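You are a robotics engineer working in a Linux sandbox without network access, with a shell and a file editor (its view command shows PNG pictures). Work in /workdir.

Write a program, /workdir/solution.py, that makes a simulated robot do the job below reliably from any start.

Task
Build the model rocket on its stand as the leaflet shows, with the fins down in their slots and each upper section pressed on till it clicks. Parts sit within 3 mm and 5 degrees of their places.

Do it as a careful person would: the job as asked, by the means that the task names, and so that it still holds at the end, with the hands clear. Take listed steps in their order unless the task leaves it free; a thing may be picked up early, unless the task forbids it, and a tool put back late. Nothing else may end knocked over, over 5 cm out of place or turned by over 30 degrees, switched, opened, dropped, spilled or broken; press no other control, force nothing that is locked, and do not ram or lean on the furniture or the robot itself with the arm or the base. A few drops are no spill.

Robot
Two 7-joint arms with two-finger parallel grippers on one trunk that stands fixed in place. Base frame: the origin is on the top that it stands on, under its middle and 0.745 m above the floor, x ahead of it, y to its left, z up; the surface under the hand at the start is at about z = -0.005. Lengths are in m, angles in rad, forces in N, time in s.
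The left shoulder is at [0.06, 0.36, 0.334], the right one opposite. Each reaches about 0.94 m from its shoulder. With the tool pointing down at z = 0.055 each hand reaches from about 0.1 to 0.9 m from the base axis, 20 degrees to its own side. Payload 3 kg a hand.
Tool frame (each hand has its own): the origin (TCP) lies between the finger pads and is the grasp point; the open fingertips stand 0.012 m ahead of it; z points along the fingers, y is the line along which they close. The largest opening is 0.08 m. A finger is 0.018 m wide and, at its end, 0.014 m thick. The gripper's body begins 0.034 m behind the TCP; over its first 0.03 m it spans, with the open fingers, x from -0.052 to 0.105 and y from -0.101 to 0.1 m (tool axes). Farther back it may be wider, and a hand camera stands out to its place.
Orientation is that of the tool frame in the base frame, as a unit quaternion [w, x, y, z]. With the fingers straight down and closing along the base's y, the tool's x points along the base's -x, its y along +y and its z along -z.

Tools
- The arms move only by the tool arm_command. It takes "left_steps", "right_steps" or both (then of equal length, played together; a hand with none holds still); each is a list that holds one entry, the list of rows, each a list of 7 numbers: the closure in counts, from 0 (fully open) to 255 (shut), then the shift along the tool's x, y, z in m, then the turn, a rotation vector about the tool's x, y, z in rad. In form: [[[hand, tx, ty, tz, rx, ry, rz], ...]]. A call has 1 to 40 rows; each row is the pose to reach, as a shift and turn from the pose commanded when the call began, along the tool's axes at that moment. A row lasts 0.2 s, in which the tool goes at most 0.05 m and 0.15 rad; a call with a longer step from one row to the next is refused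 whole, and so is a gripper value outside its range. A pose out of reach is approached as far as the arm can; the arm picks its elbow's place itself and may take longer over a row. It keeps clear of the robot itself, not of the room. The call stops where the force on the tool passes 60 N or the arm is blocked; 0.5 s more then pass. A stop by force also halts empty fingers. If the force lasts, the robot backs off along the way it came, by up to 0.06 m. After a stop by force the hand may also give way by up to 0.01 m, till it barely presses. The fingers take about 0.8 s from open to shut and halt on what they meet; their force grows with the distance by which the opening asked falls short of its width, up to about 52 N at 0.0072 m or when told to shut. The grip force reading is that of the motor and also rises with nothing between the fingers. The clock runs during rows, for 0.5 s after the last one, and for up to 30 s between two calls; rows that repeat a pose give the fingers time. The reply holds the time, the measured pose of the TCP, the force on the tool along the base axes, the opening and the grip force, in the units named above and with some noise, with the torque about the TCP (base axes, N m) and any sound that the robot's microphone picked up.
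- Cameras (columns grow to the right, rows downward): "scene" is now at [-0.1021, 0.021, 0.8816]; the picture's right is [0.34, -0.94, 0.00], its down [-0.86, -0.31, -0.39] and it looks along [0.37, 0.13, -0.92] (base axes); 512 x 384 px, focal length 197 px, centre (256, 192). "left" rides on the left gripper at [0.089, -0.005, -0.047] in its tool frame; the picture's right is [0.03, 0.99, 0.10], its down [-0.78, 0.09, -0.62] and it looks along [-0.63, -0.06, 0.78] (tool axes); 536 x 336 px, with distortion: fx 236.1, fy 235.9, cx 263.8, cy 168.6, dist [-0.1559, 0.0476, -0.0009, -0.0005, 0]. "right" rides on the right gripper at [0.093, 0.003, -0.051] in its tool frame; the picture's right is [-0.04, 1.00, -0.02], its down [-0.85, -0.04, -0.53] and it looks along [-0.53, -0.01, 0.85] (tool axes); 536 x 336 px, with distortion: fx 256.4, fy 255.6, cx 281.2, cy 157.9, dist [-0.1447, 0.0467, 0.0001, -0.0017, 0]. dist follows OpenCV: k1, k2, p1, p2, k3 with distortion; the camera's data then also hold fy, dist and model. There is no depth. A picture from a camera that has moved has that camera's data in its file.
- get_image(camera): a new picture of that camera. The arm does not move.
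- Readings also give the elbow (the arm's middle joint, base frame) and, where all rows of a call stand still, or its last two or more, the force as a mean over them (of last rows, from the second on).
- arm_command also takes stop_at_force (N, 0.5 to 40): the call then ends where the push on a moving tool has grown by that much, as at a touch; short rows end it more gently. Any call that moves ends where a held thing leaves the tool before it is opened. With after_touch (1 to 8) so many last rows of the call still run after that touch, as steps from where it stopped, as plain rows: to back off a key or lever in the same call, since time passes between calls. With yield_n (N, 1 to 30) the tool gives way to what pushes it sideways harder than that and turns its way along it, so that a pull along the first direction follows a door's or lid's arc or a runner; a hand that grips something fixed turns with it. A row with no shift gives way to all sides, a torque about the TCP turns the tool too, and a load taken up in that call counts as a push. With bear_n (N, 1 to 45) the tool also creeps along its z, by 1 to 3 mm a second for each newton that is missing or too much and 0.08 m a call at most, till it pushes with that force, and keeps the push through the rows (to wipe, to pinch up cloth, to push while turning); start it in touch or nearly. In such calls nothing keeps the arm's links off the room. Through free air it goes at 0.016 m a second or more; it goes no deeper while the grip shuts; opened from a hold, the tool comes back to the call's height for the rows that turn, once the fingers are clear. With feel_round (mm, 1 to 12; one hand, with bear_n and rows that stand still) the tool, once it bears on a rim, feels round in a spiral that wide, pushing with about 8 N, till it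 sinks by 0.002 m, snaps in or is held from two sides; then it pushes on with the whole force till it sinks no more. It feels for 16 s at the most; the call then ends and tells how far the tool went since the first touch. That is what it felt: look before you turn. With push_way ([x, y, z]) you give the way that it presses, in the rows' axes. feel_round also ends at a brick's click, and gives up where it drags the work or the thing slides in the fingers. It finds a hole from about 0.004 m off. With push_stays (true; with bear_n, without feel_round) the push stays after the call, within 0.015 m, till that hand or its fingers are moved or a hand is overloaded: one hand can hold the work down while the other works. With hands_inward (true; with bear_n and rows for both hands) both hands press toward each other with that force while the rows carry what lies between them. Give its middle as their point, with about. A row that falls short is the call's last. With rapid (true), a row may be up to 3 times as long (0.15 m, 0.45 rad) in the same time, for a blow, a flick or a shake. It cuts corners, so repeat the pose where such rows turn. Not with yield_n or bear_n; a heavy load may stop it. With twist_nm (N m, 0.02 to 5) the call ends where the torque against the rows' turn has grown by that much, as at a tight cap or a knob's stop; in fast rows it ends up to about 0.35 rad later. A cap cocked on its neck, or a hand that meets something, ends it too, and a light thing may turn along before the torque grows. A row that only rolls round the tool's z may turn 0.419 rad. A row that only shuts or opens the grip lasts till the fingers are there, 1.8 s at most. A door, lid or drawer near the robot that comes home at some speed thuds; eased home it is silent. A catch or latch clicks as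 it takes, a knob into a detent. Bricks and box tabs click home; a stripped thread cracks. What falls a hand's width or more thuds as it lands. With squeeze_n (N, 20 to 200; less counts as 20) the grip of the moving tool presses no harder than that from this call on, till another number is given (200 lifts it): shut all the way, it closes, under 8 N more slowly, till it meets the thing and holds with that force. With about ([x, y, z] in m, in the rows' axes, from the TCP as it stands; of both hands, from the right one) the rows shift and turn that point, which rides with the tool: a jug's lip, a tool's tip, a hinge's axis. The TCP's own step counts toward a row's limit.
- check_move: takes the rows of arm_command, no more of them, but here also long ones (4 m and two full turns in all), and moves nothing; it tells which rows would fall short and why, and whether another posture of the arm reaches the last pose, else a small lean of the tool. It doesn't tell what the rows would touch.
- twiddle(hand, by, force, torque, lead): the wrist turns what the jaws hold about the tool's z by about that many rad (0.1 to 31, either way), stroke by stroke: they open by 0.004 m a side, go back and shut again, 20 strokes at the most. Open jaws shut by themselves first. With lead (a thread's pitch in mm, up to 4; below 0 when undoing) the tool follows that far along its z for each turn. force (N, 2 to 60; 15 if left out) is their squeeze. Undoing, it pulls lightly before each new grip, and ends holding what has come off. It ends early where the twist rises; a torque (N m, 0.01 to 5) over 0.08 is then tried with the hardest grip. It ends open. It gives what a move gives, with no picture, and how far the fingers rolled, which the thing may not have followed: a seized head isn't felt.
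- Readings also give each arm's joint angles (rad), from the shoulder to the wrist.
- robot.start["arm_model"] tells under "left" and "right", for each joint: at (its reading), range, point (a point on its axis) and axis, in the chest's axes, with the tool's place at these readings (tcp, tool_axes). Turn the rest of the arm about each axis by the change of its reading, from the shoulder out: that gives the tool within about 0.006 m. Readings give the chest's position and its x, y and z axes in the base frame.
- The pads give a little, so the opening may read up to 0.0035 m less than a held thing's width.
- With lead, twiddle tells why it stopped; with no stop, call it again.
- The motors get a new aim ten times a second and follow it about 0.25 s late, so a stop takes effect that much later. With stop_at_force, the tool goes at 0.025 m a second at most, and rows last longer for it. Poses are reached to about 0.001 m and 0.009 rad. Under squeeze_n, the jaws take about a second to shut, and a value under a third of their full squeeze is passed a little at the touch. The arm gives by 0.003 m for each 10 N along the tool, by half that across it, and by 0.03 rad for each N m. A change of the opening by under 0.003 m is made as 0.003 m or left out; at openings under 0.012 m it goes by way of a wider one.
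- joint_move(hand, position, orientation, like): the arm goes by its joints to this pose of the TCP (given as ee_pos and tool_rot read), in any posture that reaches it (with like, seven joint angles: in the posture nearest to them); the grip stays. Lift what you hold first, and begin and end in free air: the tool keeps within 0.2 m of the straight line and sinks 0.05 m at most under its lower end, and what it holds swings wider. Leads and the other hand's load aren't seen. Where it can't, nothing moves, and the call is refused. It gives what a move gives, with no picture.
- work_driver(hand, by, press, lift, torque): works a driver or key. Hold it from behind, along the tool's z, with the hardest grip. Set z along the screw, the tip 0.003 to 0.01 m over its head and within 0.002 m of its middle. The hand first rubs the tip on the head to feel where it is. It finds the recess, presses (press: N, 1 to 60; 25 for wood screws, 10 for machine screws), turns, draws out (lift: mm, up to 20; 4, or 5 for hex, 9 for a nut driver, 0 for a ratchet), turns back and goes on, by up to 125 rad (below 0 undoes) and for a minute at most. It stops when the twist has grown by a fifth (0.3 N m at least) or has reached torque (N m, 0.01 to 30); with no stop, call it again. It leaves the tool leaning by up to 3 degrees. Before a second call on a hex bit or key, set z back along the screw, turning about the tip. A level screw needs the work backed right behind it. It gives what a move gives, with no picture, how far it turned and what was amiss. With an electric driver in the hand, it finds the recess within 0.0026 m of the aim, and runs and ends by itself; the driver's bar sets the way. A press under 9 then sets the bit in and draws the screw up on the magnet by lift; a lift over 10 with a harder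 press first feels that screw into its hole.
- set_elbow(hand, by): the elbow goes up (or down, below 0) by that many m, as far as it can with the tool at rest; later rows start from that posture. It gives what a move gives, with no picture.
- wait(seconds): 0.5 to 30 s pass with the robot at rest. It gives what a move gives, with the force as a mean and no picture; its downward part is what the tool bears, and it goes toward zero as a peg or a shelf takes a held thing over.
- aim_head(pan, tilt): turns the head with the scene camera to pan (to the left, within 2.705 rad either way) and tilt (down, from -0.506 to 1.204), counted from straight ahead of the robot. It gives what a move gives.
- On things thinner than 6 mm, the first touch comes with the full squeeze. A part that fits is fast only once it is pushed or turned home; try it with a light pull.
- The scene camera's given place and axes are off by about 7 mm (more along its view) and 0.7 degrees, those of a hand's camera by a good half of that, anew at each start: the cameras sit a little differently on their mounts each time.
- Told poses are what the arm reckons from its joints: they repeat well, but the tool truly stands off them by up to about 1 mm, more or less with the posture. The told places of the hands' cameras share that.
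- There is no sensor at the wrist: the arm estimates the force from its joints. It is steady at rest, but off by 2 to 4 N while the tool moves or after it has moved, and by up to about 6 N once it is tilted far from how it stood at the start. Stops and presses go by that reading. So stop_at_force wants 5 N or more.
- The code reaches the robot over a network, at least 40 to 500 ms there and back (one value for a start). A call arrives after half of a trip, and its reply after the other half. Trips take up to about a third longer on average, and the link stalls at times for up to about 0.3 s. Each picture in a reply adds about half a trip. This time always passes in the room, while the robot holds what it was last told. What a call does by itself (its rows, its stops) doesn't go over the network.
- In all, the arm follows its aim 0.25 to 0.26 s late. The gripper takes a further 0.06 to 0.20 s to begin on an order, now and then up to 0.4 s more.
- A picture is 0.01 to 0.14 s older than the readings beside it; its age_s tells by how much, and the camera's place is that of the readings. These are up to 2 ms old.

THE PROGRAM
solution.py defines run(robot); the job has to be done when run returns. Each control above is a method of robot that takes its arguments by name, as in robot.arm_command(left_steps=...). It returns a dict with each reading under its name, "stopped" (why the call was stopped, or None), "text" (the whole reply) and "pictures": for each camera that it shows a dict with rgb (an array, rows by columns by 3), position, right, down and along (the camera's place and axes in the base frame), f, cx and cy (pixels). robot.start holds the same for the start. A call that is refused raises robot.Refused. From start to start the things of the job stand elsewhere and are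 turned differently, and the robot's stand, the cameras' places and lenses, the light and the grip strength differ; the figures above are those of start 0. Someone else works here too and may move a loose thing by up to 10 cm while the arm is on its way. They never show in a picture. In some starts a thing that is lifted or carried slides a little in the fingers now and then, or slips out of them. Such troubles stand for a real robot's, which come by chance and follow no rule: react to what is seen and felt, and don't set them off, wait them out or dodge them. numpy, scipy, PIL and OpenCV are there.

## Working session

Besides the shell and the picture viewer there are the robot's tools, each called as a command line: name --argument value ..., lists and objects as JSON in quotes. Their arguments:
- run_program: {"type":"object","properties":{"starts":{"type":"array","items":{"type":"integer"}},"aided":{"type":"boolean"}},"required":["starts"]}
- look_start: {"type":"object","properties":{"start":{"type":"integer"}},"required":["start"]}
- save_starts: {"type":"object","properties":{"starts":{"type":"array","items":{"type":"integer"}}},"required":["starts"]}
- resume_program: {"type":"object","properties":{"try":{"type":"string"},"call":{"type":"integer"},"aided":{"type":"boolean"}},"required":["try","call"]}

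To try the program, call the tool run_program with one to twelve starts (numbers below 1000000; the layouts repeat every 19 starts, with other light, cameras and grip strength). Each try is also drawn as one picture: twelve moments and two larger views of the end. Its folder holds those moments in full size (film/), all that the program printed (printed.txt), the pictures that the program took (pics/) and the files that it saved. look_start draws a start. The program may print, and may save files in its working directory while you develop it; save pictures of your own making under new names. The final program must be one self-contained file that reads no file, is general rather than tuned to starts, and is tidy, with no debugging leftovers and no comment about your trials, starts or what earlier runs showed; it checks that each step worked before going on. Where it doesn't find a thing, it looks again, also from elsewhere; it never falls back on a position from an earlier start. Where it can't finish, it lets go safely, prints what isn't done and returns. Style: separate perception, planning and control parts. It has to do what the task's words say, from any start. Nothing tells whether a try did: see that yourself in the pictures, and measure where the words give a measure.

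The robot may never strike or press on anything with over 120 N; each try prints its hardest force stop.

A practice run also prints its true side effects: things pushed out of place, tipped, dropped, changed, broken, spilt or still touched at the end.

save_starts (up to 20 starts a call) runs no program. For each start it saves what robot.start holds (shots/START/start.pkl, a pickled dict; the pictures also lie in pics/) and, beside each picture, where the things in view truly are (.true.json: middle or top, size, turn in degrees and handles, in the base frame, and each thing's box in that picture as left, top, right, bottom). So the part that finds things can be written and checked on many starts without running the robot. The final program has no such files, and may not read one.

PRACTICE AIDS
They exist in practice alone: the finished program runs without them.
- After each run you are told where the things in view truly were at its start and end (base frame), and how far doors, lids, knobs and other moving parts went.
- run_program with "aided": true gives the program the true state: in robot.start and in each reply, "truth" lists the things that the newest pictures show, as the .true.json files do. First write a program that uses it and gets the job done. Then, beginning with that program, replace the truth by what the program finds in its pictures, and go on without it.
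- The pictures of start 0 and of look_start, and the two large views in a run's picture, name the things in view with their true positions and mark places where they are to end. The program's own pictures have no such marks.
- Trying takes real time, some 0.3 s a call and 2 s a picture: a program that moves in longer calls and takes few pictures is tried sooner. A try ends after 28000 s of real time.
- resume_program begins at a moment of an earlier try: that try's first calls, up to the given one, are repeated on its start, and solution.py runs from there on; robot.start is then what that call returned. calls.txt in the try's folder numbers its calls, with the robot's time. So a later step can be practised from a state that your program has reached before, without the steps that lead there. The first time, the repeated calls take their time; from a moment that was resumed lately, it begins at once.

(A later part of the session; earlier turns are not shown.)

```bash
cd /workdir && cat src/60_arm.py src/64_body.py; cat dev/drop.py
```

```text
# ======================================================================================
# CONTROL: one arm
# ======================================================================================

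class Trouble(Exception):
    """A step did not work."""


class Dropped(Trouble):
    """The part has left the hand."""

    def __init__(self, arm):
        super().__init__(f"{arm.load.name} has slipped out of the fingers")
        self.arm = arm


class Moved(Trouble):
    """A thing is not where it was last seen."""

    def __init__(self, name):
        super().__init__(f"{name} is not where it was")
        self.name = name


class Shifted(Trouble):
    """A thing was seen so far from where it was thought to be that the plan no longer holds."""

    def __init__(self, name):
        super().__init__(f"{name} lies a little otherwise")


class Stuck(Exception):
    """The job cannot go on."""


@dataclasses.dataclass
class Load:
    """A part in the hand, given in the tool frame: as it was taken, and as it was last seen."""

    name: str
    hold: Hold
    taken: Thing
    seen: Thing

    @property
    def true_hold(self):
        return dataclasses.replace(self.hold, pose=inv(self.seen.pose))


class Arm:
    """Moves one arm and its gripper and takes pictures with its camera."""

    FULL_OPENING = 0.08
    MOST_ROWS = 40

    def __init__(self, robot, side, readings):
        self.robot, self.side, self.readings = robot, side, readings
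        self.kin = Kinematics(robot.start, side)
        self.mount = self.told_mount = inv(self.tool) @ told_pose(robot.start["pictures"][side])
        self.aim, self.opening = self.tool, self.FULL_OPENING
        self.load, self.clicks = None, 0

    def reading(self, name):
        return np.array(self.readings[f"{self.side}_{name}"])

    @property
    def tool(self):
        return pose(Rotation.from_quat(np.roll(self.reading("tool_rot"), -1)).as_matrix(),
                    self.reading("ee_pos"))

    @property
    def q(self):
        return self.kin.from_reading(self.reading("joint angles"))

    @property
    def width(self):
        return float(self.reading("width"))

    @property
    def force(self):
        return self.reading("ft_force")

    def note(self, reply):
        """Takes in a reply's readings and sounds; tells whether the call ran to its end."""
        self.readings.update(reply)
        self.clicks += bool(re.search(r"heard:.*(snap|click)", reply["text"]))
        return not reply["stopped"]

    @property
    def held(self):
        """The part in the hand, in the base frame."""
        return self.load.seen.at(self.tool @ self.load.seen.pose)

    def check_load(self, stopped):
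        if self.load and stopped:
            self.rest()
        if self.load and self.width < 0.35 * self.load.hold.width:
            raise Dropped(self)

    def steps(self, poses):
        closure = round(255 * (1 - self.opening / self.FULL_OPENING))
        return {f"{self.side}_steps": [[[closure] + to_step(inv(self.aim) @ T).tolist() for T in poses]]}

    def play(self, poses, **options):
        """Runs through the tool poses, one row each; False if the hand was stopped on the way."""
        for first in range(0, len(poses), self.MOST_ROWS):
            rows = poses[first:first + self.MOST_ROWS]
            through = self.note(self.robot.arm_command(**self.steps(rows), **options))
            short = "out of reach" in self.readings["text"] and norm((self.tool - rows[-1])[:3, 3]) > 2 * MM
            self.aim = self.tool if short else rows[-1] if through else self.nearest_on([self.aim, *rows])
            self.check_load(not through)
            if short and through:
                raise Trouble(f"the {self.side} arm does not reach that far")
            if not through:
                return False
        return True

    def nearest_on(self, way):
        """The pose on the way at which the robot holds the tool after a stop."""
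        poses = np.array([T for A, B in zip(way, way[1:]) for T in between(A, B, 0.1 * MM, 0.005)])
        return poses[norm((poses - self.tool)[:, :3] @ np.diag([0.05] * 3 + [1])).sum(1).argmin()]

    def move(self, *goals, speed=0.1, **options):
        """Goes on straight ways through the goals; False if the hand was stopped."""
        legs = zip((self.aim, *goals), goals)
        return self.play([T for A, B in legs for T in between(A, B, 0.2 * speed, 0.1)], **options)

    def reaches(self, *goals):
        return "fall short" not in self.robot.check_move(**self.steps(goals))["text"]

    def grip(self, opening):
        if opening != self.opening:
            self.opening = opening
            self.play([self.aim] * 2)

    def hop(self, q):
        """Goes to the posture by the joints; False if the robot refuses that."""
        T = self.kin.tool(q)
        try:
            through = self.note(self.robot.joint_move(
                hand=self.side, position=T[:3, 3].tolist(), like=self.kin.to_reading(q).tolist(),
                orientation=np.roll(Rotation.from_matrix(T[:3, :3]).as_quat(), 1).tolist()))
        except self.robot.Refused:
            return False
        self.aim = T if through else self.tool
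        self.check_load(not through)
        if not through:
            raise Trouble(f"the {self.side} arm was stopped on its way")
        return True

    def rest(self, seconds=0.5):
        self.note(self.robot.wait(seconds=seconds))

    def look(self):
        """A view from the hand's camera, taken while the hand stands still."""
        for _ in range(3):
            self.rest()
            picture = self.robot.get_image(camera=self.side)["pictures"][self.side]
            tool = told_pose(picture) @ inv(self.told_mount)
            if (abs(to_step(inv(self.tool) @ tool)) < [0.4 * MM] * 3 + [0.004] * 3).all():
                break
        self.check_load(False)
        view = View(picture, tool, self.width)
        view.place(tool @ self.mount)
        return view


# ======================================================================================
# CONTROL: getting about and looking round
# ======================================================================================

class Body:
    """Both arms. One works while the other is parked."""

    def __init__(self, robot):
        readings = dict(robot.start)
        self.arms = {side: Arm(robot, side, readings) for side in SIDES}
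        self.scene = Scene([arm.kin.shoulder for arm in self.arms.values()])
        self.planner = Planner(self.scene, {side: arm.kin for side, arm in self.arms.items()})

    def space(self, arm):
        mate = self.arms[other(arm.side)]
        return self.planner.space(arm.side, arm.width, None, arm.load and arm.load.seen, arm_obstacle(mate.kin, mate.q))

    def parked(self, arm):
        return norm((arm.tool - arm.kin.tool(self.planner.parking(arm.side)))[:3, 3]) < 0.02

    def park(self, arm):
        if not self.parked(arm):
            self.steer(arm, self.planner.parking(arm.side))

    def travel(self, arm, goal):
        self.park(self.arms[other(arm.side)])
        self.steer(arm, goal)

    def route(self, arm, goal, seed):
        """A way to the posture through the most cautious space that has one, or None."""
        plain, ends = self.space(arm), np.array([arm.q, goal])
        spaces = [self.planner.wary(plain)]
        if arm.load:
            spaces = [self.planner.fenced(space, ends) for space in spaces + [plain]]
        ways = (Router(space, *ends, seed).find(100) for space in spaces if space.clearance(ends).min() > 0.004)
        return next(filter(None, ways), None) or Router(plain, *ends, seed).find(400)

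    def steer(self, arm, goal):
        """Brings the arm to a posture through free space, with a new way whenever it strays."""
        longest = 4.0
        for attempt in range(6):
            way = self.route(arm, goal, attempt)
            if way is None:
                break
            for q in [q for a, b in zip(way, way[1:]) for q in hops(arm.kin, a, b, longest)]:
                length = abs(arm.q - q).max()
                if not arm.hop(q) or abs(arm.q - q).max() > 0.4:
                    longest = max(0.6 * length, 0.2)
                    break
            if abs(arm.aim - arm.kin.tool(goal)).max() < MM:
                return
        raise Trouble(f"the {arm.side} arm finds no way")

    def free_run(self, arm, way):
        """Poses along a straight way from the hand, and their postures, as far as that gets no tighter."""
        space = self.space(arm)
        tools = np.array(between(arm.aim, shift(way) @ arm.aim, 0.015, 1))
        postures = space.run(arm.q, tools, min(space.clearance(arm.q[None])[0] - MM, 2 * MM), 0.05)
        return tools[:len(postures)], postures

    def draw_back(self, arm):
        """Moves a hand that is close to something back along its fingers."""
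        tools = self.free_run(arm, -STAND_OFF * arm.aim[:3, 2])[0]
        if len(tools) and self.space(arm).clearance(arm.q[None])[0] < Router.ROOM:
            arm.move(tools[-1], speed=0.06)

    def rise(self, arm):
        """Lifts the hand out of the room that the rocket may take, if it can."""
        tools, postures = self.free_run(arm, 0.27 * UP)
        clear = self.planner.wary(self.space(arm)).clearance(np.vstack([arm.q, postures])) > 0.008
        if clear.argmax() > 0 and arm.reaches(tools[clear.argmax() - 1]):
            arm.move(tools[clear.argmax() - 1], speed=0.2)

    def ranked(self, arm, postures):
        """The free ones of the postures as (cost, arm, posture); the nearer and freer, the cheaper."""
        room = self.space(arm).clearance(postures)
        costs = norm(postures - arm.q) + 2 * self.parked(arm) + 10 * shortfall(room, 0.04)
        costs += 4 * shortfall(arm.kin.slack(postures), 0.6) + 0.3 * np.sum(postures[:, [2, 4]] ** 2, 1)
        return [(costs[i], arm, postures[i]) for i in np.flatnonzero(room > 0.015)]

    def look_from(self, choices):
        """A view from one of the cheapest of the ranked postures, in a list; empty if none is reached."""
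        for _, arm, q in sorted(choices, key=lambda choice: choice[0])[:15:5]:
            try:
                self.travel(arm, q)
                return [self.look(arm)]
            except Dropped:
                raise
            except Trouble as trouble:
                print(f"Trying another viewpoint: {trouble}.")
        return []

    def look(self, arm):
        """A view from the arm's camera. A held part is refitted in it, and hides what is behind."""
        view, load = arm.look(), arm.load
        if load:
            load.seen, slid = GripFit(load.taken, view, self.scene.others()).solve()
            load.taken = load.seen if slid else load.taken
            view.screens.append(load.seen.at(view.tool @ load.seen.pose))
        return view

    def look_at(self, target, distance, count=3, suits=lambda way: True, earlier=()):
        """Up to that many views of the target, from other sides than each other and the earlier ones."""
        arms = [arm for arm in self.arms.values() if arm.load] or self.arms.values()
        views = []

        def fresh(way):
            return suits(way) and all(angle_between(way, view.eye - target) > 0.65 for view in (*earlier, *views))

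        for far in (1, 1, 1, 1.3, 1.6, 2)[3 - count:]:
            if len(views) < count:
                views += self.look_from([choice for arm in arms for choice in self.ranked(
                    arm, self.planner.lookouts(arm.side, arm.mount, target, distance * far, fresh, arm.load))])
        return views

    def overview(self, arm):
        """Views of the arm's half of the table from high above."""
        return [view for postures in self.planner.survey_postures(arm.side, arm.mount)
                for view in self.look_from(self.ranked(arm, postures))]

    def explore(self):
        """Calibrates the hands' cameras and finds the kit and what stands round it."""
        scene, views = self.scene, {}
        for side, arm in self.arms.items():
            arm.move(raised(arm.aim, max(0.01, 0.47 - arm.aim[2, 3])), speed=0.2)
            views[side] = [arm.look()]
        for side, arm in self.arms.items():
            views[side] += self.overview(arm)
            arm.mount = calibrate_mount(views[side])
            for view in views[side]:
                view.place(view.tool @ arm.mount)
        views = sum(views.values(), [])
        scene.leaflets = find_leaflets(scene.floor, views, scene.robot)
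        scene.survey(views, KIT)
        scene.clutter = find_clutter(scene.floor, views, scene.others())
        for _ in range(3):
            self.search(STAND.name)
            views = self.stereo_views(scene.rocket.middle)
            if views and scene.track(STAND.name, views):
                return scene.gauge(views) if len(views) > 1 else None
            scene.lose(STAND.name)
        raise Stuck("the stand cannot be made out")

    def stereo_views(self, target):
        """A view of the target and more from either side with the hand not turned: they give true sizes."""
        views = self.look_at(target, 0.19, 1)
        arm = min(self.arms.values(), key=self.parked)
        for tool in [view.tool @ shift(0, aside, 0) for view in views for aside in (0.09, -0.09)]:
            views += self.look_from(self.ranked(arm, arm.kin.postures(tool[None], 60, 0.15)[0]))
        return views

    def search(self, name):
        """Looks for a missing thing: where it was last seen, then all over the table, then into its corners."""
        scene = self.scene
        hint = scene.lost.get(name) or name in FINS and scene.things.get(HOLDER.name)
        names = scene.loose(FIN) if name in FINS else [name]
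        if name not in scene.things and hint:
            self.search_round(names, hint.middle)
        if name not in scene.things:
            scene.survey([view for arm in self.arms.values() for view in self.overview(arm)], names)
        for spot in itertools.product((0.35, 0.1), (0, 0.2, -0.2, 0.5, -0.5)):
            if name not in scene.things:
                self.search_round(names, np.array(spot))
        if name not in scene.things:
            raise Stuck(f"{name} is nowhere to be seen")

    def search_round(self, names, spot):
        """Looks round a spot from three sides. The stand is so large that one may do."""
        views = []
        for count in (1, 2) if STAND.name in names else (3,):
            views += self.look_at(np.r_[spot[:2], self.scene.floor + 0.02], 0.33, count, earlier=views)
            if views:
                self.scene.survey(views, names, around(spot, 0.2))
            if all(name in self.scene.things for name in names):
                return


# development only: lets parts fall on their way, to practise picking them up
RNG=np.random.default_rng(int(time.time())); TODO=set(PARTS)
@wrapm(Body,'travel')
def _(old,self,arm,goal):
    NOW['goal']=goal; return old(self,arm,goal)
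@wrapm(Arm,'hop')
def _(old,self,q):
    if self.load and self.load.name in TODO and (RNG.random()<.5 or abs(q-NOW['goal']).max()<1e-6):
        TODO.discard(self.load.name); old(self,self.q+(q-self.q)*RNG.uniform(.1,1)); load,self.load=self.load,None
        say('   DROP',load.name,(self.tool@load.seen.pose)[:3,3]); EVENTS.append('%.0f DROP %s at %s'%(NOW['t'],load.name,self.tool[:3,3]))
        self.grip(.075); self.rest(1); self.load=load; self.grip(0.0)
    return old(self,q)
```

```bash
cd /workdir && cat src/21_models.py src/25_find.py src/26_scene.py
```

```text
# ======================================================================================
# PERCEPTION: the things of the job, in mm at their nominal size
# ======================================================================================

def mm(values):
    return np.array(values, float) * MM


def finger_shape(opening):
    outlines = ([(0, 12), (14, 12), (15, -6), (0, -6)],
                [(8, -6), (17, -6), (27, -24), (27, -36), (17, -36), (15, -20)])
    return Blocks([prism((mm(outline) + [opening / 2, 0]) * [sign, 1], 0, -9.5 * MM, 9.5 * MM)
                   for outline in outlines for sign in (1, -1)], 1.0, [])


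def pad_lines(opening):
    """The sharp borders of the finger pads that the hand's own camera sees."""
    lines = mm([((9, 9.3, -5.5), (9, 9.27, 7)), ((8, 7.8, -6), (-8, 7.8, -6)),
                ((7, 1, 11.15), (7, 7, 11.15)), ((-9, 1, -5.25), (-9, 7, -5.25))]) + [0, opening / 2, 0]
    return Blocks([], 0.6 * MM, np.vstack([lines, lines * [1, -1, 1]]))


def fin_shape():
    """A fin: the back of its bead lies along z, its lower edge along x. The bead's foot tapers."""
    plate = [(4.2, 0), (50.7, 0), (50.7, 15.8), (12.6, 40), (4.2, 40)]
    lines = [((x, -y, z), (x, y, z)) for x, y, z in (
        (1.2, 2.7, 0), (0, 3.9, 40), (50.7, 2, 0), (50.7, 2, 15.8))]
    for t, b, tip in ((2.07, 3.9, 2.7), (-2.07, -3.9, -2.7)):
        chain = [(x, t, z) for x, z in plate] + [(4.2, b, 40), (0, b, 40), (0, b, 3), (1.2, tip, 0)]
        lines += list(zip(chain, chain[1:])) + [((4.2, b, 3), (4.2, b, 40)), ((4.2, b, 3), (4.2, t, 1))]
    bead = box(*mm([(0, 4.2), (-3.9, 3.9), (3, 40)]))
    blade = prism(mm(plate + [(1.2, 40), (1.2, 0)]), 1, *mm([-2.07, 2.07]))
    return Blocks([bead, blade], 1.2 * MM, mm(lines))


def turned(side, rings, bore=(0, 0)):
    return Turned(mm(side), mm(rings), mm(bore))


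def lying(height, tilt):
    return shift(0, 0, height * MM) @ turn("y", np.radians(tilt))


def holder_shape():
    """The fin holder: a bar along x, cut by three slots."""
    blocks = [box(*mm([ends, (-17, 17), (0, 17.4)]))
              for ends in ((-70, -52.4), (-47.6, -2.4), (2.4, 47.6), (52.4, 70))]
    return Blocks([box(*mm([(-70, 70), (-17, 17), (0, 17.4)]))], 3 * MM,
                  [line for _, top in blocks for line in loop_lines(top)])


def easel_shape():
    """A leaflet: a board that leans back over its base plate, the front edge on -y."""
    board = [(-210, -96, 2), (210, -96, 2), (210, 57, 265), (-210, 57, 265)]
    plate = [(210, -96, 2), (210, 96, 2), (-210, 96, 2), (-210, -96, 2)]
    prisms = [prism(mm([(-96, 2), (-92, 0), (60, 263), (57, 265)]), 0, -0.21, 0.21),
              prism(mm([(-92, 0), (94, 0), (22, 195)]), 0, -0.15, 0.15),
              box((-0.21, 0.21), (-0.096, 0.096), (0, 0.002))]
    return Blocks(prisms, 12 * MM, mm(loop_lines(board) + loop_lines(plate)[:3]))


@dataclasses.dataclass(eq=False)
class Kind:
    """A kind of thing.

    clarity is the share of its edges that show from afar. It has its colour at the spots; those
    of a turned shape turn to face the camera. girth bounds the radius of the coloured patch round
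    the first spot. rests are the poses in which it can lie on a table, the usual one first."""

    name: str
    shape: object
    clarity: float = 1.0
    colour: str = None
    spots: np.ndarray = None
    girth: tuple = None
    rests: tuple = (np.eye(4),)


def on_axis(*heights):
    return mm([(0, 0, z) for z in heights])


STAND = Kind("stand", turned(
    [(60.2, 0), (60.2, 14.9), (12.8, 14.91), (12.8, 30.9), (6.9, 30.91), (6.9, 70.1), (5.6, 71.9)],
    [(60.2, 2.2), (60.2, 14.9), (12.8, 15.8), (13, 30.9), (6.9, 30.9), (6.9, 70.1), (5.6, 71.9)]), 0.6)
CAN = Kind("fin can", SlottedCan(*mm([21, 46.8, 18, 58.9, 7.2, 11.1, 16, 4.25, 2.4, 6])),
           0.52, "black", mm([(0, 0, 20), (20, 0, 10), (20, 0, 30), (0, 0, 58)]), (4, 32),
           (np.eye(4), lying(21, 90)))
FIN = Kind("fin", fin_shape(), 0.6, "red",
           mm([(17, 0, 17), (3, 0, 35), (3, 0, 20), (15, 0, 30), (40, 0, 15)]),
           (5, 22), (np.eye(4), *shift(0, 0, 3.9 * MM) @ turn("y", 0.04) @ turn("x", [np.pi / 2, -np.pi / 2])))
TUBE = Kind("body tube", turned(
    [(21.15, 0), (21.15, 85), (16.4, 85.01), (16.4, 96.8)],
    [(21.15, z) for z in (0, 58.2, 67.9, 71.2, 74, 85)] + [(18.5, 0), (16.4, 85), (16.4, 96.8)], (18.4, 14)),
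    0.58, "red", mm([(21, 0, 63), (18, 10, 63), (18, -10, 63)]), (1.5, 11), (lying(21, 90), np.eye(4)))
BAY = Kind("payload bay", turned(
    [(20.6, 0), (21, 0.4), (21, 22.8), (16, 42.9), (16, 50.6), (13, 50.61), (13, 60.4)],
    [(21, 0.4), (16.9, 0), (16, 50.6), (13, 50.6), (13, 60.4)], (16.9, 14)),
    0.55, "blue", on_axis(22, 5, 35, 45, 55), (10, 30), (lying(24, 100), lying(21, 90), np.eye(4)))
CONE = Kind("nose cone", turned(
    [(15.95, 0), (15.95, 19), (15.4, 27), (13.7, 38), (11.5, 48), (8.5, 57), (5.3, 62.5), (2, 65.5)],
    [(15.9, 0), (13.6, 0)], (13.6, 12)),
    0.75, "red", on_axis(20, 4, 32, 45, 57), (9, 24), (lying(16.3, 94), np.eye(4)))
HOLDER = Kind("fin holder", holder_shape(), 0.6, "wood",
              mm([(25, 0, 16)] + [(x, y, 16) for x in (-63, -25, 25, 63) for y in (-9, 9)]), (7, 28))
LEAFLET = Kind("leaflet", easel_shape(), 0.6, "paper",
               mm([(x, -96 + 154 * t, 265 * t) for x in range(-195, 200, 78) for t in (.07, .35, .65, .93)]))


@dataclasses.dataclass
class Joint:
    """A part slides down onto its base by depth, till its origin is at seat; both are in mm."""

    base: Kind
    seat: tuple
    depth: float
    clicks: bool = False


JOINTS = {CAN: Joint(STAND, (0, 0, 31), 41),
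          FIN: Joint(CAN, (11.48, 0, 5.5), 53.4),
          TUBE: Joint(CAN, (0, 0, 46.8), 12.1, True),
          BAY: Joint(TUBE, (0, 0, 85), 12, True),
          CONE: Joint(BAY, (0, 0, 50.7), 10, True)}


@dataclasses.dataclass(eq=False)
class Thing:
    """A thing of some kind at a pose; size is its ratio to the nominal size."""

    kind: Kind
    pose: np.ndarray
    size: float = 1.0

    def scaled(self):
        return self.pose @ np.diag([self.size] * 3 + [1])

    @property
    def corners(self):
        return apply(self.scaled, self.kind.shape.corners)

    def middle(self):
        corners = self.kind.shape.corners
        return apply(self.scaled, (corners.min(0) + corners.max(0)) / 2)

    def reach(self):
        """The radius of a ball round the middle that holds the thing."""
        return norm(np.ptp(self.kind.shape.corners, axis=0)) * self.size / 2

    @property
    def stands_round(self):
        return isinstance(self.kind.shape, Turned) and abs(self.pose[2, 2]) > 0.7

    def members(self):
        """The things that it is made of, each at its own pose."""
        if not isinstance(self.kind.shape, Assembly):
            return [self]
        return [self.at(self.pose @ resized(member.pose, self.size), member.kind)
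                for member in self.kind.shape.members]

    def local(self, points):
        """The points in the frame of the thing's nominal shape."""
        return apply(inv(self.pose), points) / self.size

    def at(self, T, kind=None):
        return Thing(kind or self.kind, T, self.size)

    def joined(self, part):
        """The thing with the part fixed to it."""
        members = [Thing(t.kind, resized(inv(self.pose) @ t.pose, 1 / self.size)) for t in self.members + [part]]
        return self.at(self.pose, dataclasses.replace(self.kind, shape=Assembly(members), clarity=0.55))

    def place(self, *nominal_mm):
        """The pose of a point of the thing, given in mm at the nominal size."""
        return self.pose @ shift(mm(nominal_mm) * self.size)


@functools.lru_cache(maxsize=None)
def fingers(opening_mm):
    return Kind("fingers", finger_shape(opening_mm * MM))


def trunk(shoulders):
    """The robot's mast and the feet of its arms, as things that hide the table."""
    foot = Kind("robot", Blocks([box((-.16, .1), (-.097, .097), (-.01, 0)),
                                 box((-.13, .06), (-.06, .06), (0, .14)),
                                 box((-.05, .05), (-.05, .05), (0, .39))], 1.0, []))
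    mast = Kind("robot", Blocks([box((-.045, .045), (-.045, .045), (-.01, .05)),
                                 prism([(-.03, .1), (.02, .1), (-.14, .85), (-.19, .85)], 1, -.02, .02)], 1.0, []))
    return [Thing(mast, np.eye(4))] + [Thing(foot, shift(x, y, 0)) for x, y, _ in shoulders]


# ======================================================================================
# PERCEPTION: finding things on the table
# ======================================================================================

WORK_AREA = np.array([[-0.08, -0.9], [0.75, 0.9]])


def around(point, reach):
    return point[:2] + np.array([[-reach], [reach]])


def inside(area, points):
    return ((points[..., :2] > area[0]) & (points[..., :2] < area[1])).all(-1)


def level_grid(area, level, step):
    """Points that cover the area on a level; x grows along the rows."""
    x, y = (np.arange(low, high, step) for low, high in np.transpose(area))
    return np.stack(np.meshgrid(x, y, [level]), -1)[:, :, 0]


def colour_votes(colour, points, views, others):
    """For each point, in how many views it has that colour and in how many it shows."""
    votes, looks = np.zeros((2, len(points)))
    for view in views:
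        shown = view.shows(points, others)
        votes += pick(view.colours[colour], view.project(points)) * shown
        looks += shown
    return votes, looks


def colour_share(thing, views, others):
    """The share of the thing's spots that have its colour."""
    kind, sums = thing.kind, np.zeros(2)
    if kind.colour is None:
        return 1.0
    for view in views:
        facing = turn("z", bearing(thing.local(view.eye)) * isinstance(kind.shape, Turned))
        sums += np.sum(colour_votes(kind.colour, apply(thing.scaled @ facing, kind.spots), [view], others), 1)
    return sums[0] / max(sums[1], 1)


def clarity(thing, views, others=()):
    """How clearly the thing's edges show at its pose: about 1 or more where it truly is."""
    return edge_support(traces(thing, views, others))[0] / thing.kind.clarity


def likeness(thing, views, others=()):
    return clarity(thing, views, others) * min(1, 0.3 + 1.2 * colour_share(thing, views, others))


def nearest_views(point, views, others, count=3):
    showing = (view for view in sorted(views, key=lambda view: norm(view.eye - point))
               if view.frames(point, 12) and view.shows(point[None], others)[0])
    return list(itertools.islice(showing, count))


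def thin_out(points, merit, distance):
    """The best points that keep that distance from each other, best first."""
    kept = []
    for i in np.argsort(-merit):
        if not kept or norm(points[kept] - points[i]).min() > distance:
            kept.append(i)
    return points[kept]


def colour_patches(kind, level, views, others, area):
    """Points on a level where the views agree on a lone patch of the kind's colour and girth."""
    points, halo = [np.zeros((0, 3))], Turned.ring(0.05, 0, np.arange(16) * np.pi / 8)[0]
    for view in views:
        mask = view.colours[kind.colour]
        radius = cv2.distanceTransform(mask.astype(np.uint8), cv2.DIST_L2, 5)
        rows, columns = np.nonzero((radius > 0) & (radius == cv2.dilate(radius, np.ones((9, 9)))))
        if len(rows):
            peaks = view.on_level(np.c_[columns, rows], level)
            girth = radius[rows, columns] * norm(peaks - view.eye) / view.focal[0] / MM
            peaks = peaks[(girth > kind.girth[0]) & (girth < kind.girth[1]) & inside(area, peaks)]
            lone = pick(np.maximum(mask, view.colours["any"]), view.project(peaks[:, None] + halo)).mean(1) < 0.5
            points.append(peaks[lone & view.shows(peaks, others)])
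    points = np.vstack(points)
    votes, looks = colour_votes(kind.colour, points, views, others)
    agreed = votes > 0.4 * looks
    merit = votes / (looks + 1) - 0.3 * norm(points[:, :2] - np.mean(area, 0))
    return thin_out(points[agreed], merit[agreed], 0.022)


def ring_centres(radius, level, views, area):
    """Points on a level round which the views show a ring of about that radius, the clearest first."""
    step = 0.002
    grid = level_grid(area, level, step)
    framed = [view.frames(grid)[..., None] for view in views]
    grain = sum(grain_of(pick(view.tones, view.project(grid))) * seen for view, seen in zip(views, framed))
    grain = grain / (sum(framed) + 1)
    y, x = np.mgrid[-36:37, -36:37] * step
    doubled, merit = 2 * np.arctan2(y, x), 0
    for scale in (0.95, 1.0, 1.05):
        ring = np.exp(-((np.hypot(x, y) - radius * scale) / step) ** 2)
        merit = np.maximum(merit, cv2.filter2D(grain[..., 0], -1, ring * np.cos(doubled) / ring.sum())
                           + cv2.filter2D(grain[..., 1], -1, ring * np.sin(doubled) / ring.sum()))
    peaks = (merit > 0.04) & (merit == cv2.dilate(merit, np.ones((15, 15))))
    return thin_out(grid[peaks], merit[peaks], 0.03)


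def at_rest(kind, rest, size):
    return Thing(kind, resized(rest, size), size)


def examine(model, anchor, place, views, others, doubt):
    """Likely poses of a resting thing whose anchor point lies near the place, with their likeness."""
    span = 2 * np.pi if not model.stands_round else THIRD if model.kind is CAN else 0.1
    guesses = [model.at(shift(place) @ T @ shift(-anchor) @ model.pose)
               for T in turn("z", np.arange(0, span, 0.21))]
    near = nearest_views(place, views, others, 5)
    for first in range(0, len(guesses), 10):
        thing = slide(guesses[first:first + 10], near[:2], lattice([0.012, 0.012, 0], 0.003), others)
        if clarity(thing, near[:2], others) > 0.3:
            sized = [Thing(thing.kind, thing.pose, thing.size + change) for change in {-doubt[1], 0, doubt[1]}]
            thing = slide(sized, near[:3], lattice([0.012, 0.012, 0], 0.0015), others)
            thing = fit(thing, near, [0.004, 0.004, doubt[0], 0, 0, 0.15, doubt[1]], others)
            yield likeness(thing, near, others), thing


def find(kind, size, floor, views, others, area=WORK_AREA, doubt=(0.001, 0.0)):
    """The thing of that kind that rests on the table within the area, or None.

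    doubt tells how far the table's height and the thing's size may be off."""
    best, best_merit = None, 0.72
    for rest in kind.rests:
        model = at_rest(kind, rest, size)
        if kind.colour is None:
            radius, height = STAND.shape.side[1] * size
            anchor, places = UP * height, ring_centres(radius, floor + height, views, area)
        else:
            spot = kind.spots[0] * ([rest[2, 0], 0, 1] if isinstance(kind.shape, Turned) else 1)
            anchor = apply(model.scaled, spot)
            places = colour_patches(kind, floor + anchor[2], views, others, area)
        for rank, place in enumerate(places[:50]):
            if rank >= 5 and best_merit > 0.85:
                break
            for merit, thing in examine(model, anchor, place, views, others, doubt):
                if merit > best_merit:
                    best, best_merit = thing, merit
        if best_merit > 0.85:
            area = around(best.middle, best.reach)
    return best


def slot_in_holder(holder, slot, size, flipped=False):
    """The pose of a fin that stands in the middle of that slot (-1, 0 or 1) of the holder."""
    across = turn("z", -np.pi / 2 if flipped else np.pi / 2)
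    return holder.place(50 * slot, 0, 8) @ across @ shift(-26.5 * MM * size, 0, 0)


def fin_in_holder(holder, size, views, others):
    """A fin that stands in a slot of the holder and is none of the other things, or None."""
    for slot in (-1, 0, 1):
        guesses = [Thing(FIN, slot_in_holder(holder, slot, size, flipped), size) for flipped in (False, True)]
        near = nearest_views(guesses[0].middle, views, others, 5)
        if near and all(norm(t.middle - guesses[0].middle) > 0.025 for t in others if t.kind is FIN):
            offsets = lattice([0.002, 0.014, 0], 0.001) @ holder.pose[:3, :3].T
            fin = fit(slide(guesses, near, offsets, others), near, [.002, .002, .001, 0, 0, .02, 0], others)
            if likeness(fin, near, others) > 0.65:
                return fin
    return None


def table_lines(floor, views):
    """Long straight edges at the table's level that two views agree on, as (pose along x, length)."""
    finder, found = cv2.createLineSegmentDetector(cv2.LSD_REFINE_NONE), []
    step, origin = 0.003, np.array([0.1, -1.1, floor])
    grid = level_grid([origin[:2], (1.06, 1.09)], floor, step)
    for number, view in enumerate(views):
        plan = pick(view.tones[..., 0].copy(), view.project(grid))
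        lines = finder.detect(plan.astype(np.uint8))[0]
        for ends in [] if lines is None else lines.reshape(-1, 2, 2):
            a, b = origin + step * np.c_[ends, [0, 0]]
            if norm(b - a) > 0.14 and view.frames((a + b) / 2):
                found.append((number, a, b))
    kept = []
    for number, a, b in sorted(found, key=lambda line: -norm(line[2] - line[1])):
        T = frame(UP, b - a, (a + b) / 2)
        mates = {n for n, *ends in found if (abs(apply(inv(T), ends)) < [0.4, 0.012, 1]).all()}
        if len(mates) > 1 and not any((abs(apply(inv(K), [a, b])) < [length / 2 + 0.1, 0.008, 1]).all()
                                      for K, length in kept):
            kept.append((T, norm(b - a)))
    return kept


def find_leaflets(floor, views, others):
    """The leaflets on their easels; the front or back edge of each lies on a line of the table."""
    found = []
    for line, length in table_lines(floor, views):
        offsets = lattice([abs(length / 2 - 0.21) + 0.1, 0, 0], 0.006) @ line[:3, :3].T
        for yaw, edge in itertools.product((0, np.pi), (0.096, -0.096)):
            guesses = [Thing(LEAFLET, line @ turn("z", yaw) @ shift(0, edge * size, 0), size)
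                       for size in np.arange(0.91, 1.1, 0.03)]
            if colour_share(guesses[3], views, others) > 0.2:
                near = nearest_views(guesses[3].middle, views, (), 5) or views
                leaflet = fit(slide(guesses, near, offsets), near, [.01, .01, .002, 0, 0, .03, .03],
                              reaches=(8, 5, 3))
                found.append((likeness(leaflet, near), leaflet))
    kept = []
    for merit, leaflet in sorted(found, key=lambda pair: -pair[0]):
        apart = all(norm(leaflet.middle - known.middle) > 0.25 for known in kept)
        if apart and merit > 0.63 and leaflet.middle[0] > 0.2:
            kept.append(leaflet)
    return kept


def find_clutter(floor, views, others):
    """Low boxes round all else that lies on the table and is coloured or black."""
    step, boxes = 0.006, []
    rows = level_grid(WORK_AREA, floor + 0.008, step)
    grid = rows.reshape(-1, 3)
    marks = sum(pick(np.maximum(view.colours["any"], view.colours["black"]), view.project(grid))
                * view.frames(grid) for view in views)
    taken = marks > 0.7 * np.maximum(sum(view.frames(grid) for view in views), 2)
    taken[taken] = colour_votes("any", grid[taken], views, others)[1] > 1
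    for thing in others:
        taken &= norm((grid - thing.middle)[:, :2]) > min(thing.reach, 0.14) + 0.005
    mask = taken.reshape(rows.shape[:2]).astype(np.uint8)
    for outline in cv2.findContours(mask, cv2.RETR_LIST, cv2.CHAIN_APPROX_SIMPLE)[0]:
        middle, sides, angle = cv2.minAreaRect(outline)
        if 1 < max(sides) < 0.16 / step:
            a, b = (np.array(sides) + 1) * step / 2
            kind = Kind("clutter", Blocks([box((-a, a), (-b, b), (0, 0.03))], 1.0, []))
            boxes.append(Thing(kind, shift(*(WORK_AREA[0] + np.array(middle) * step), floor)
                               @ turn("z", np.radians(angle))))
    return boxes


# ======================================================================================
# PERCEPTION: what is known of the table
# ======================================================================================

FINS = ("fin 1", "fin 2", "fin 3")
PARTS = {CAN.name: CAN, **dict.fromkeys(FINS, FIN), TUBE.name: TUBE, BAY.name: BAY, CONE.name: CONE}
KIT = {HOLDER.name: HOLDER, STAND.name: STAND, **PARTS}


def swivelled(thing, angles):
    """The thing, turned by each angle about the upright through its middle."""
    return [thing.at(T) for T in shift(thing.middle) @ turn("z", angles) @ shift(-thing.middle) @ thing.pose]


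def refound(thing, views, others):
    """A resting thing, refitted near its pose, or None; the farther off, the more clearly it has to show."""
    def fitted(guess):
        return fit(guess, views, [0.002, 0.002, 0.0012, 0.004, 0.004, 0.05, 0], others)

    def merit(guess):
        return clarity(guess, views, others) - min(norm((guess.pose - thing.pose)[:3, 3]) / 0.02, 0.22)

    guesses = swivelled(thing, [0] if all(m.stands_round for m in thing.members) else [0, -0.08, 0.08, -0.16, 0.16])
    far = slide(guesses, views, lattice([0.01, 0.01, 0.001], 0.001), others, 0.1)
    start = far if merit(fitted(far)) > merit(fitted(thing)) + 0.04 else thing
    found = fitted(start.at(aligned(start.pose, slots_matched(fitted(start), views, others).pose)))
    return found if merit(found) > 0.48 else None


class Scene:
    """The table's height, the kit's size, and each thing where it was last seen.

    A part that is built in is no thing of its own any more: it belongs to the stand."""

    def __init__(self, shoulders):
        self.floor, self.size = -0.005, 1.0
        self.robot, self.leaflets, self.clutter = trunk(shoulders), [], []
        self.things, self.lost, self.built = {}, {}, []

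    @property
    def rocket(self):
        return self.things[STAND.name]

    @property
    def yard(self):
        """The rectangle that holds the kit."""
        points = [thing.middle[:2] for thing in {**self.lost, **self.things}.values()] or [(-1, 0)]
        return np.array([np.min(points, 0), np.max(points, 0)])

    def others(self, *names):
        return self.robot + self.leaflets + [t for name, t in self.things.items() if name not in names]

    def loose(self, kind):
        """The names of the parts of that kind that are not in the rocket yet."""
        return [name for name in PARTS if PARTS[name] is kind and name not in self.built]

    def open_to(self, point, eye):
        """Whether neither the robot nor a leaflet stands between the point and the eye."""
        return not any(thing.kind.shape.hides(thing.local(point[None]), thing.local(eye), 0.004)[0]
                       for thing in self.robot + self.leaflets)

    def base(self, kind, views=()):
        """The member of the rocket that takes a part of that kind; it has some play, which views settle."""
        members = self.rocket.members
        base = next(member for member in members if member.kind is JOINTS[kind].base)
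        others = self.others(STAND.name) + [member for member in members if member is not base]
        return fit(base, views, [0.001, 0.001, 0.0007, 0.004, 0.004, 0.03, 0], others) if views else base

    def seats(self, kind, base=None):
        """The free places in the rocket for a part of that kind."""
        joint = JOINTS[kind]
        top = (base or self.base(kind)).place(0, 0, joint.seat[2] + joint.depth)
        top = frame(UP, top[:3, 0], top[:3, 3])
        down = shift(mm([joint.seat[0], 0, -joint.depth]) * self.size)
        seats = top @ turn("z", np.arange(3 if kind is FIN else 1) * THIRD) @ down
        taken = [member.pose for member in self.rocket.members if member.kind is kind]
        return np.array([T for T in seats if all(T[:3, 0] @ fin[:3, 0] < 0.5 for fin in taken)])

    def seat(self, kind, like, base=None):
        """The free place for a part of that kind that is most like the pose."""
        seat = max(self.seats(kind, base), key=lambda T: T[:3, 0] @ like[:3, 0])
        return seat if kind is FIN else aligned(seat, like)

    def over_seat(self, name):
        """Whether the part was last seen at its place in the rocket, or on its way down there."""
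        part = self.things[name]
        if STAND.name not in self.things:
            return False
        offset = (part.pose - self.seat(part.kind, part.pose))[:3, 3]
        return norm(offset[:2]) < 0.008 and -0.01 < offset[2] < JOINTS[part.kind].depth * MM + 0.03

    def build_in(self, name):
        part = self.things.pop(name)
        self.things[STAND.name] = self.rocket.joined(part.at(self.seat(part.kind, part.pose)))
        self.built.append(name)

    def lose(self, name):
        """Notes that a thing is not where it was. The holder and the fins in it go together."""
        holder = self.things.get(HOLDER.name)
        rack = [member for member in (HOLDER.name, *FINS) if holder and member in self.things
                and (abs(holder.local(self.things[member].middle)) < [0.06, 0.016, 0.035]).all()]
        for member in rack if name in rack else [name]:
            self.lost[member] = self.things.pop(member)

    def track(self, name, views):
        """Refits a resting thing near its known pose; False if the views do not show it there."""
        thing = self.things[name]
        if name == STAND.name:
            thing = thing.at(frame(UP, thing.pose[:3, 0], (*thing.pose[:2, 3], self.floor)))
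        found = refound(thing, views, self.others(name))
        self.things[name] = found or thing
        return found is not None

    def gauge(self, views):
        """Takes the kit's size and the table's height from close views of the bare stand."""
        stand, others = self.rocket, self.others(STAND.name)
        sized = [Thing(STAND, stand.pose, stand.size + change) for change in np.arange(-3, 4) * 0.012]
        stand = slide(sized, views, lattice([0.005] * 3, 0.001), others)
        stand = self.things[STAND.name] = fit(stand, views, [0.003, 0.003, 0.003, 0, 0, 0, 0.02], others)
        for name, thing in self.things.items():
            if thing is not stand:
                sized = Thing(thing.kind, thing.pose, thing.size if thing.kind is HOLDER else stand.size)
                offset = np.r_[(thing.middle - sized.middle)[:2], stand.pose[2, 3] - self.floor]
                self.things[name] = sized.at(shift(offset) @ thing.pose)
        self.floor, self.size = stand.pose[2, 3], stand.size

    def survey(self, views, names, area=WORK_AREA):
        """Adds what the views show, within the area, of those of the named things that are missing."""
        for name in (HOLDER.name, STAND.name, *FINS, TUBE.name, CONE.name, BAY.name, CAN.name):
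            wanted = name in names or name == HOLDER.name and set(names) & set(FINS)
            thing = wanted and name not in self.things and self.seek(name, views, area)
            if thing:
                if name == STAND.name and name not in self.lost:
                    self.floor, self.size = thing.pose[2, 3], thing.size
                self.things[name] = thing
                self.lost.pop(name, None)
                self.clutter = [lump for lump in self.clutter if norm(lump.middle - thing.middle) > thing.reach]

    def seek(self, name, views, area):
        kind, others, former = KIT[name], self.others(), self.lost.get(name)
        if kind is FIN and HOLDER.name in self.things:
            fin = fin_in_holder(self.things[HOLDER.name], self.size, views, others)
            if fin or not former:
                return fin
        if former:
            return (name not in PARTS and refound(former, views, others)
                    or find(former.kind, former.size, self.floor, views, others, area))
        gauged = STAND.name in self.things and kind is not HOLDER
        return find(kind, self.size, self.floor, views, others, area, (0.001, 0) if gauged else (0.004, 0.04))

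    def on_rocket(self, name, views):
        """The part as it sits at or over a free place in the rocket, and its height over that; or None."""
        kind, best, best_merit = PARTS[name], None, 0.7
        others = self.others(name, STAND.name) + (self.rocket.members if kind is FIN else [])
        depth = JOINTS[kind].depth * MM * self.size
        for seat in self.seats(kind, self.base(kind, views)):
            part = Thing(kind, raised(seat, depth / 2 - 0.0025), self.size)
            part = slide([part], views, lattice([0.001, 0.001, depth / 2], 0.001), others)
            part = slots_matched(slide([part], views, lattice([0.0014] * 3, 0.0007), others), views, others)
            over_seat = shift((seat - part.pose)[:3, 3] * [1, 1, 0]) @ part.pose
            part = fit(part, views, [0.0003, 0.0003, 0.004, 0.01, 0.01, 0.03, 0], others, over_seat, over_seat)
            merit = (clarity if kind is CAN else likeness)(part, views, others)
            if merit > best_merit:
                best, best_merit = (part, part.pose[2, 3] - seat[2, 3]), merit
        return best
```

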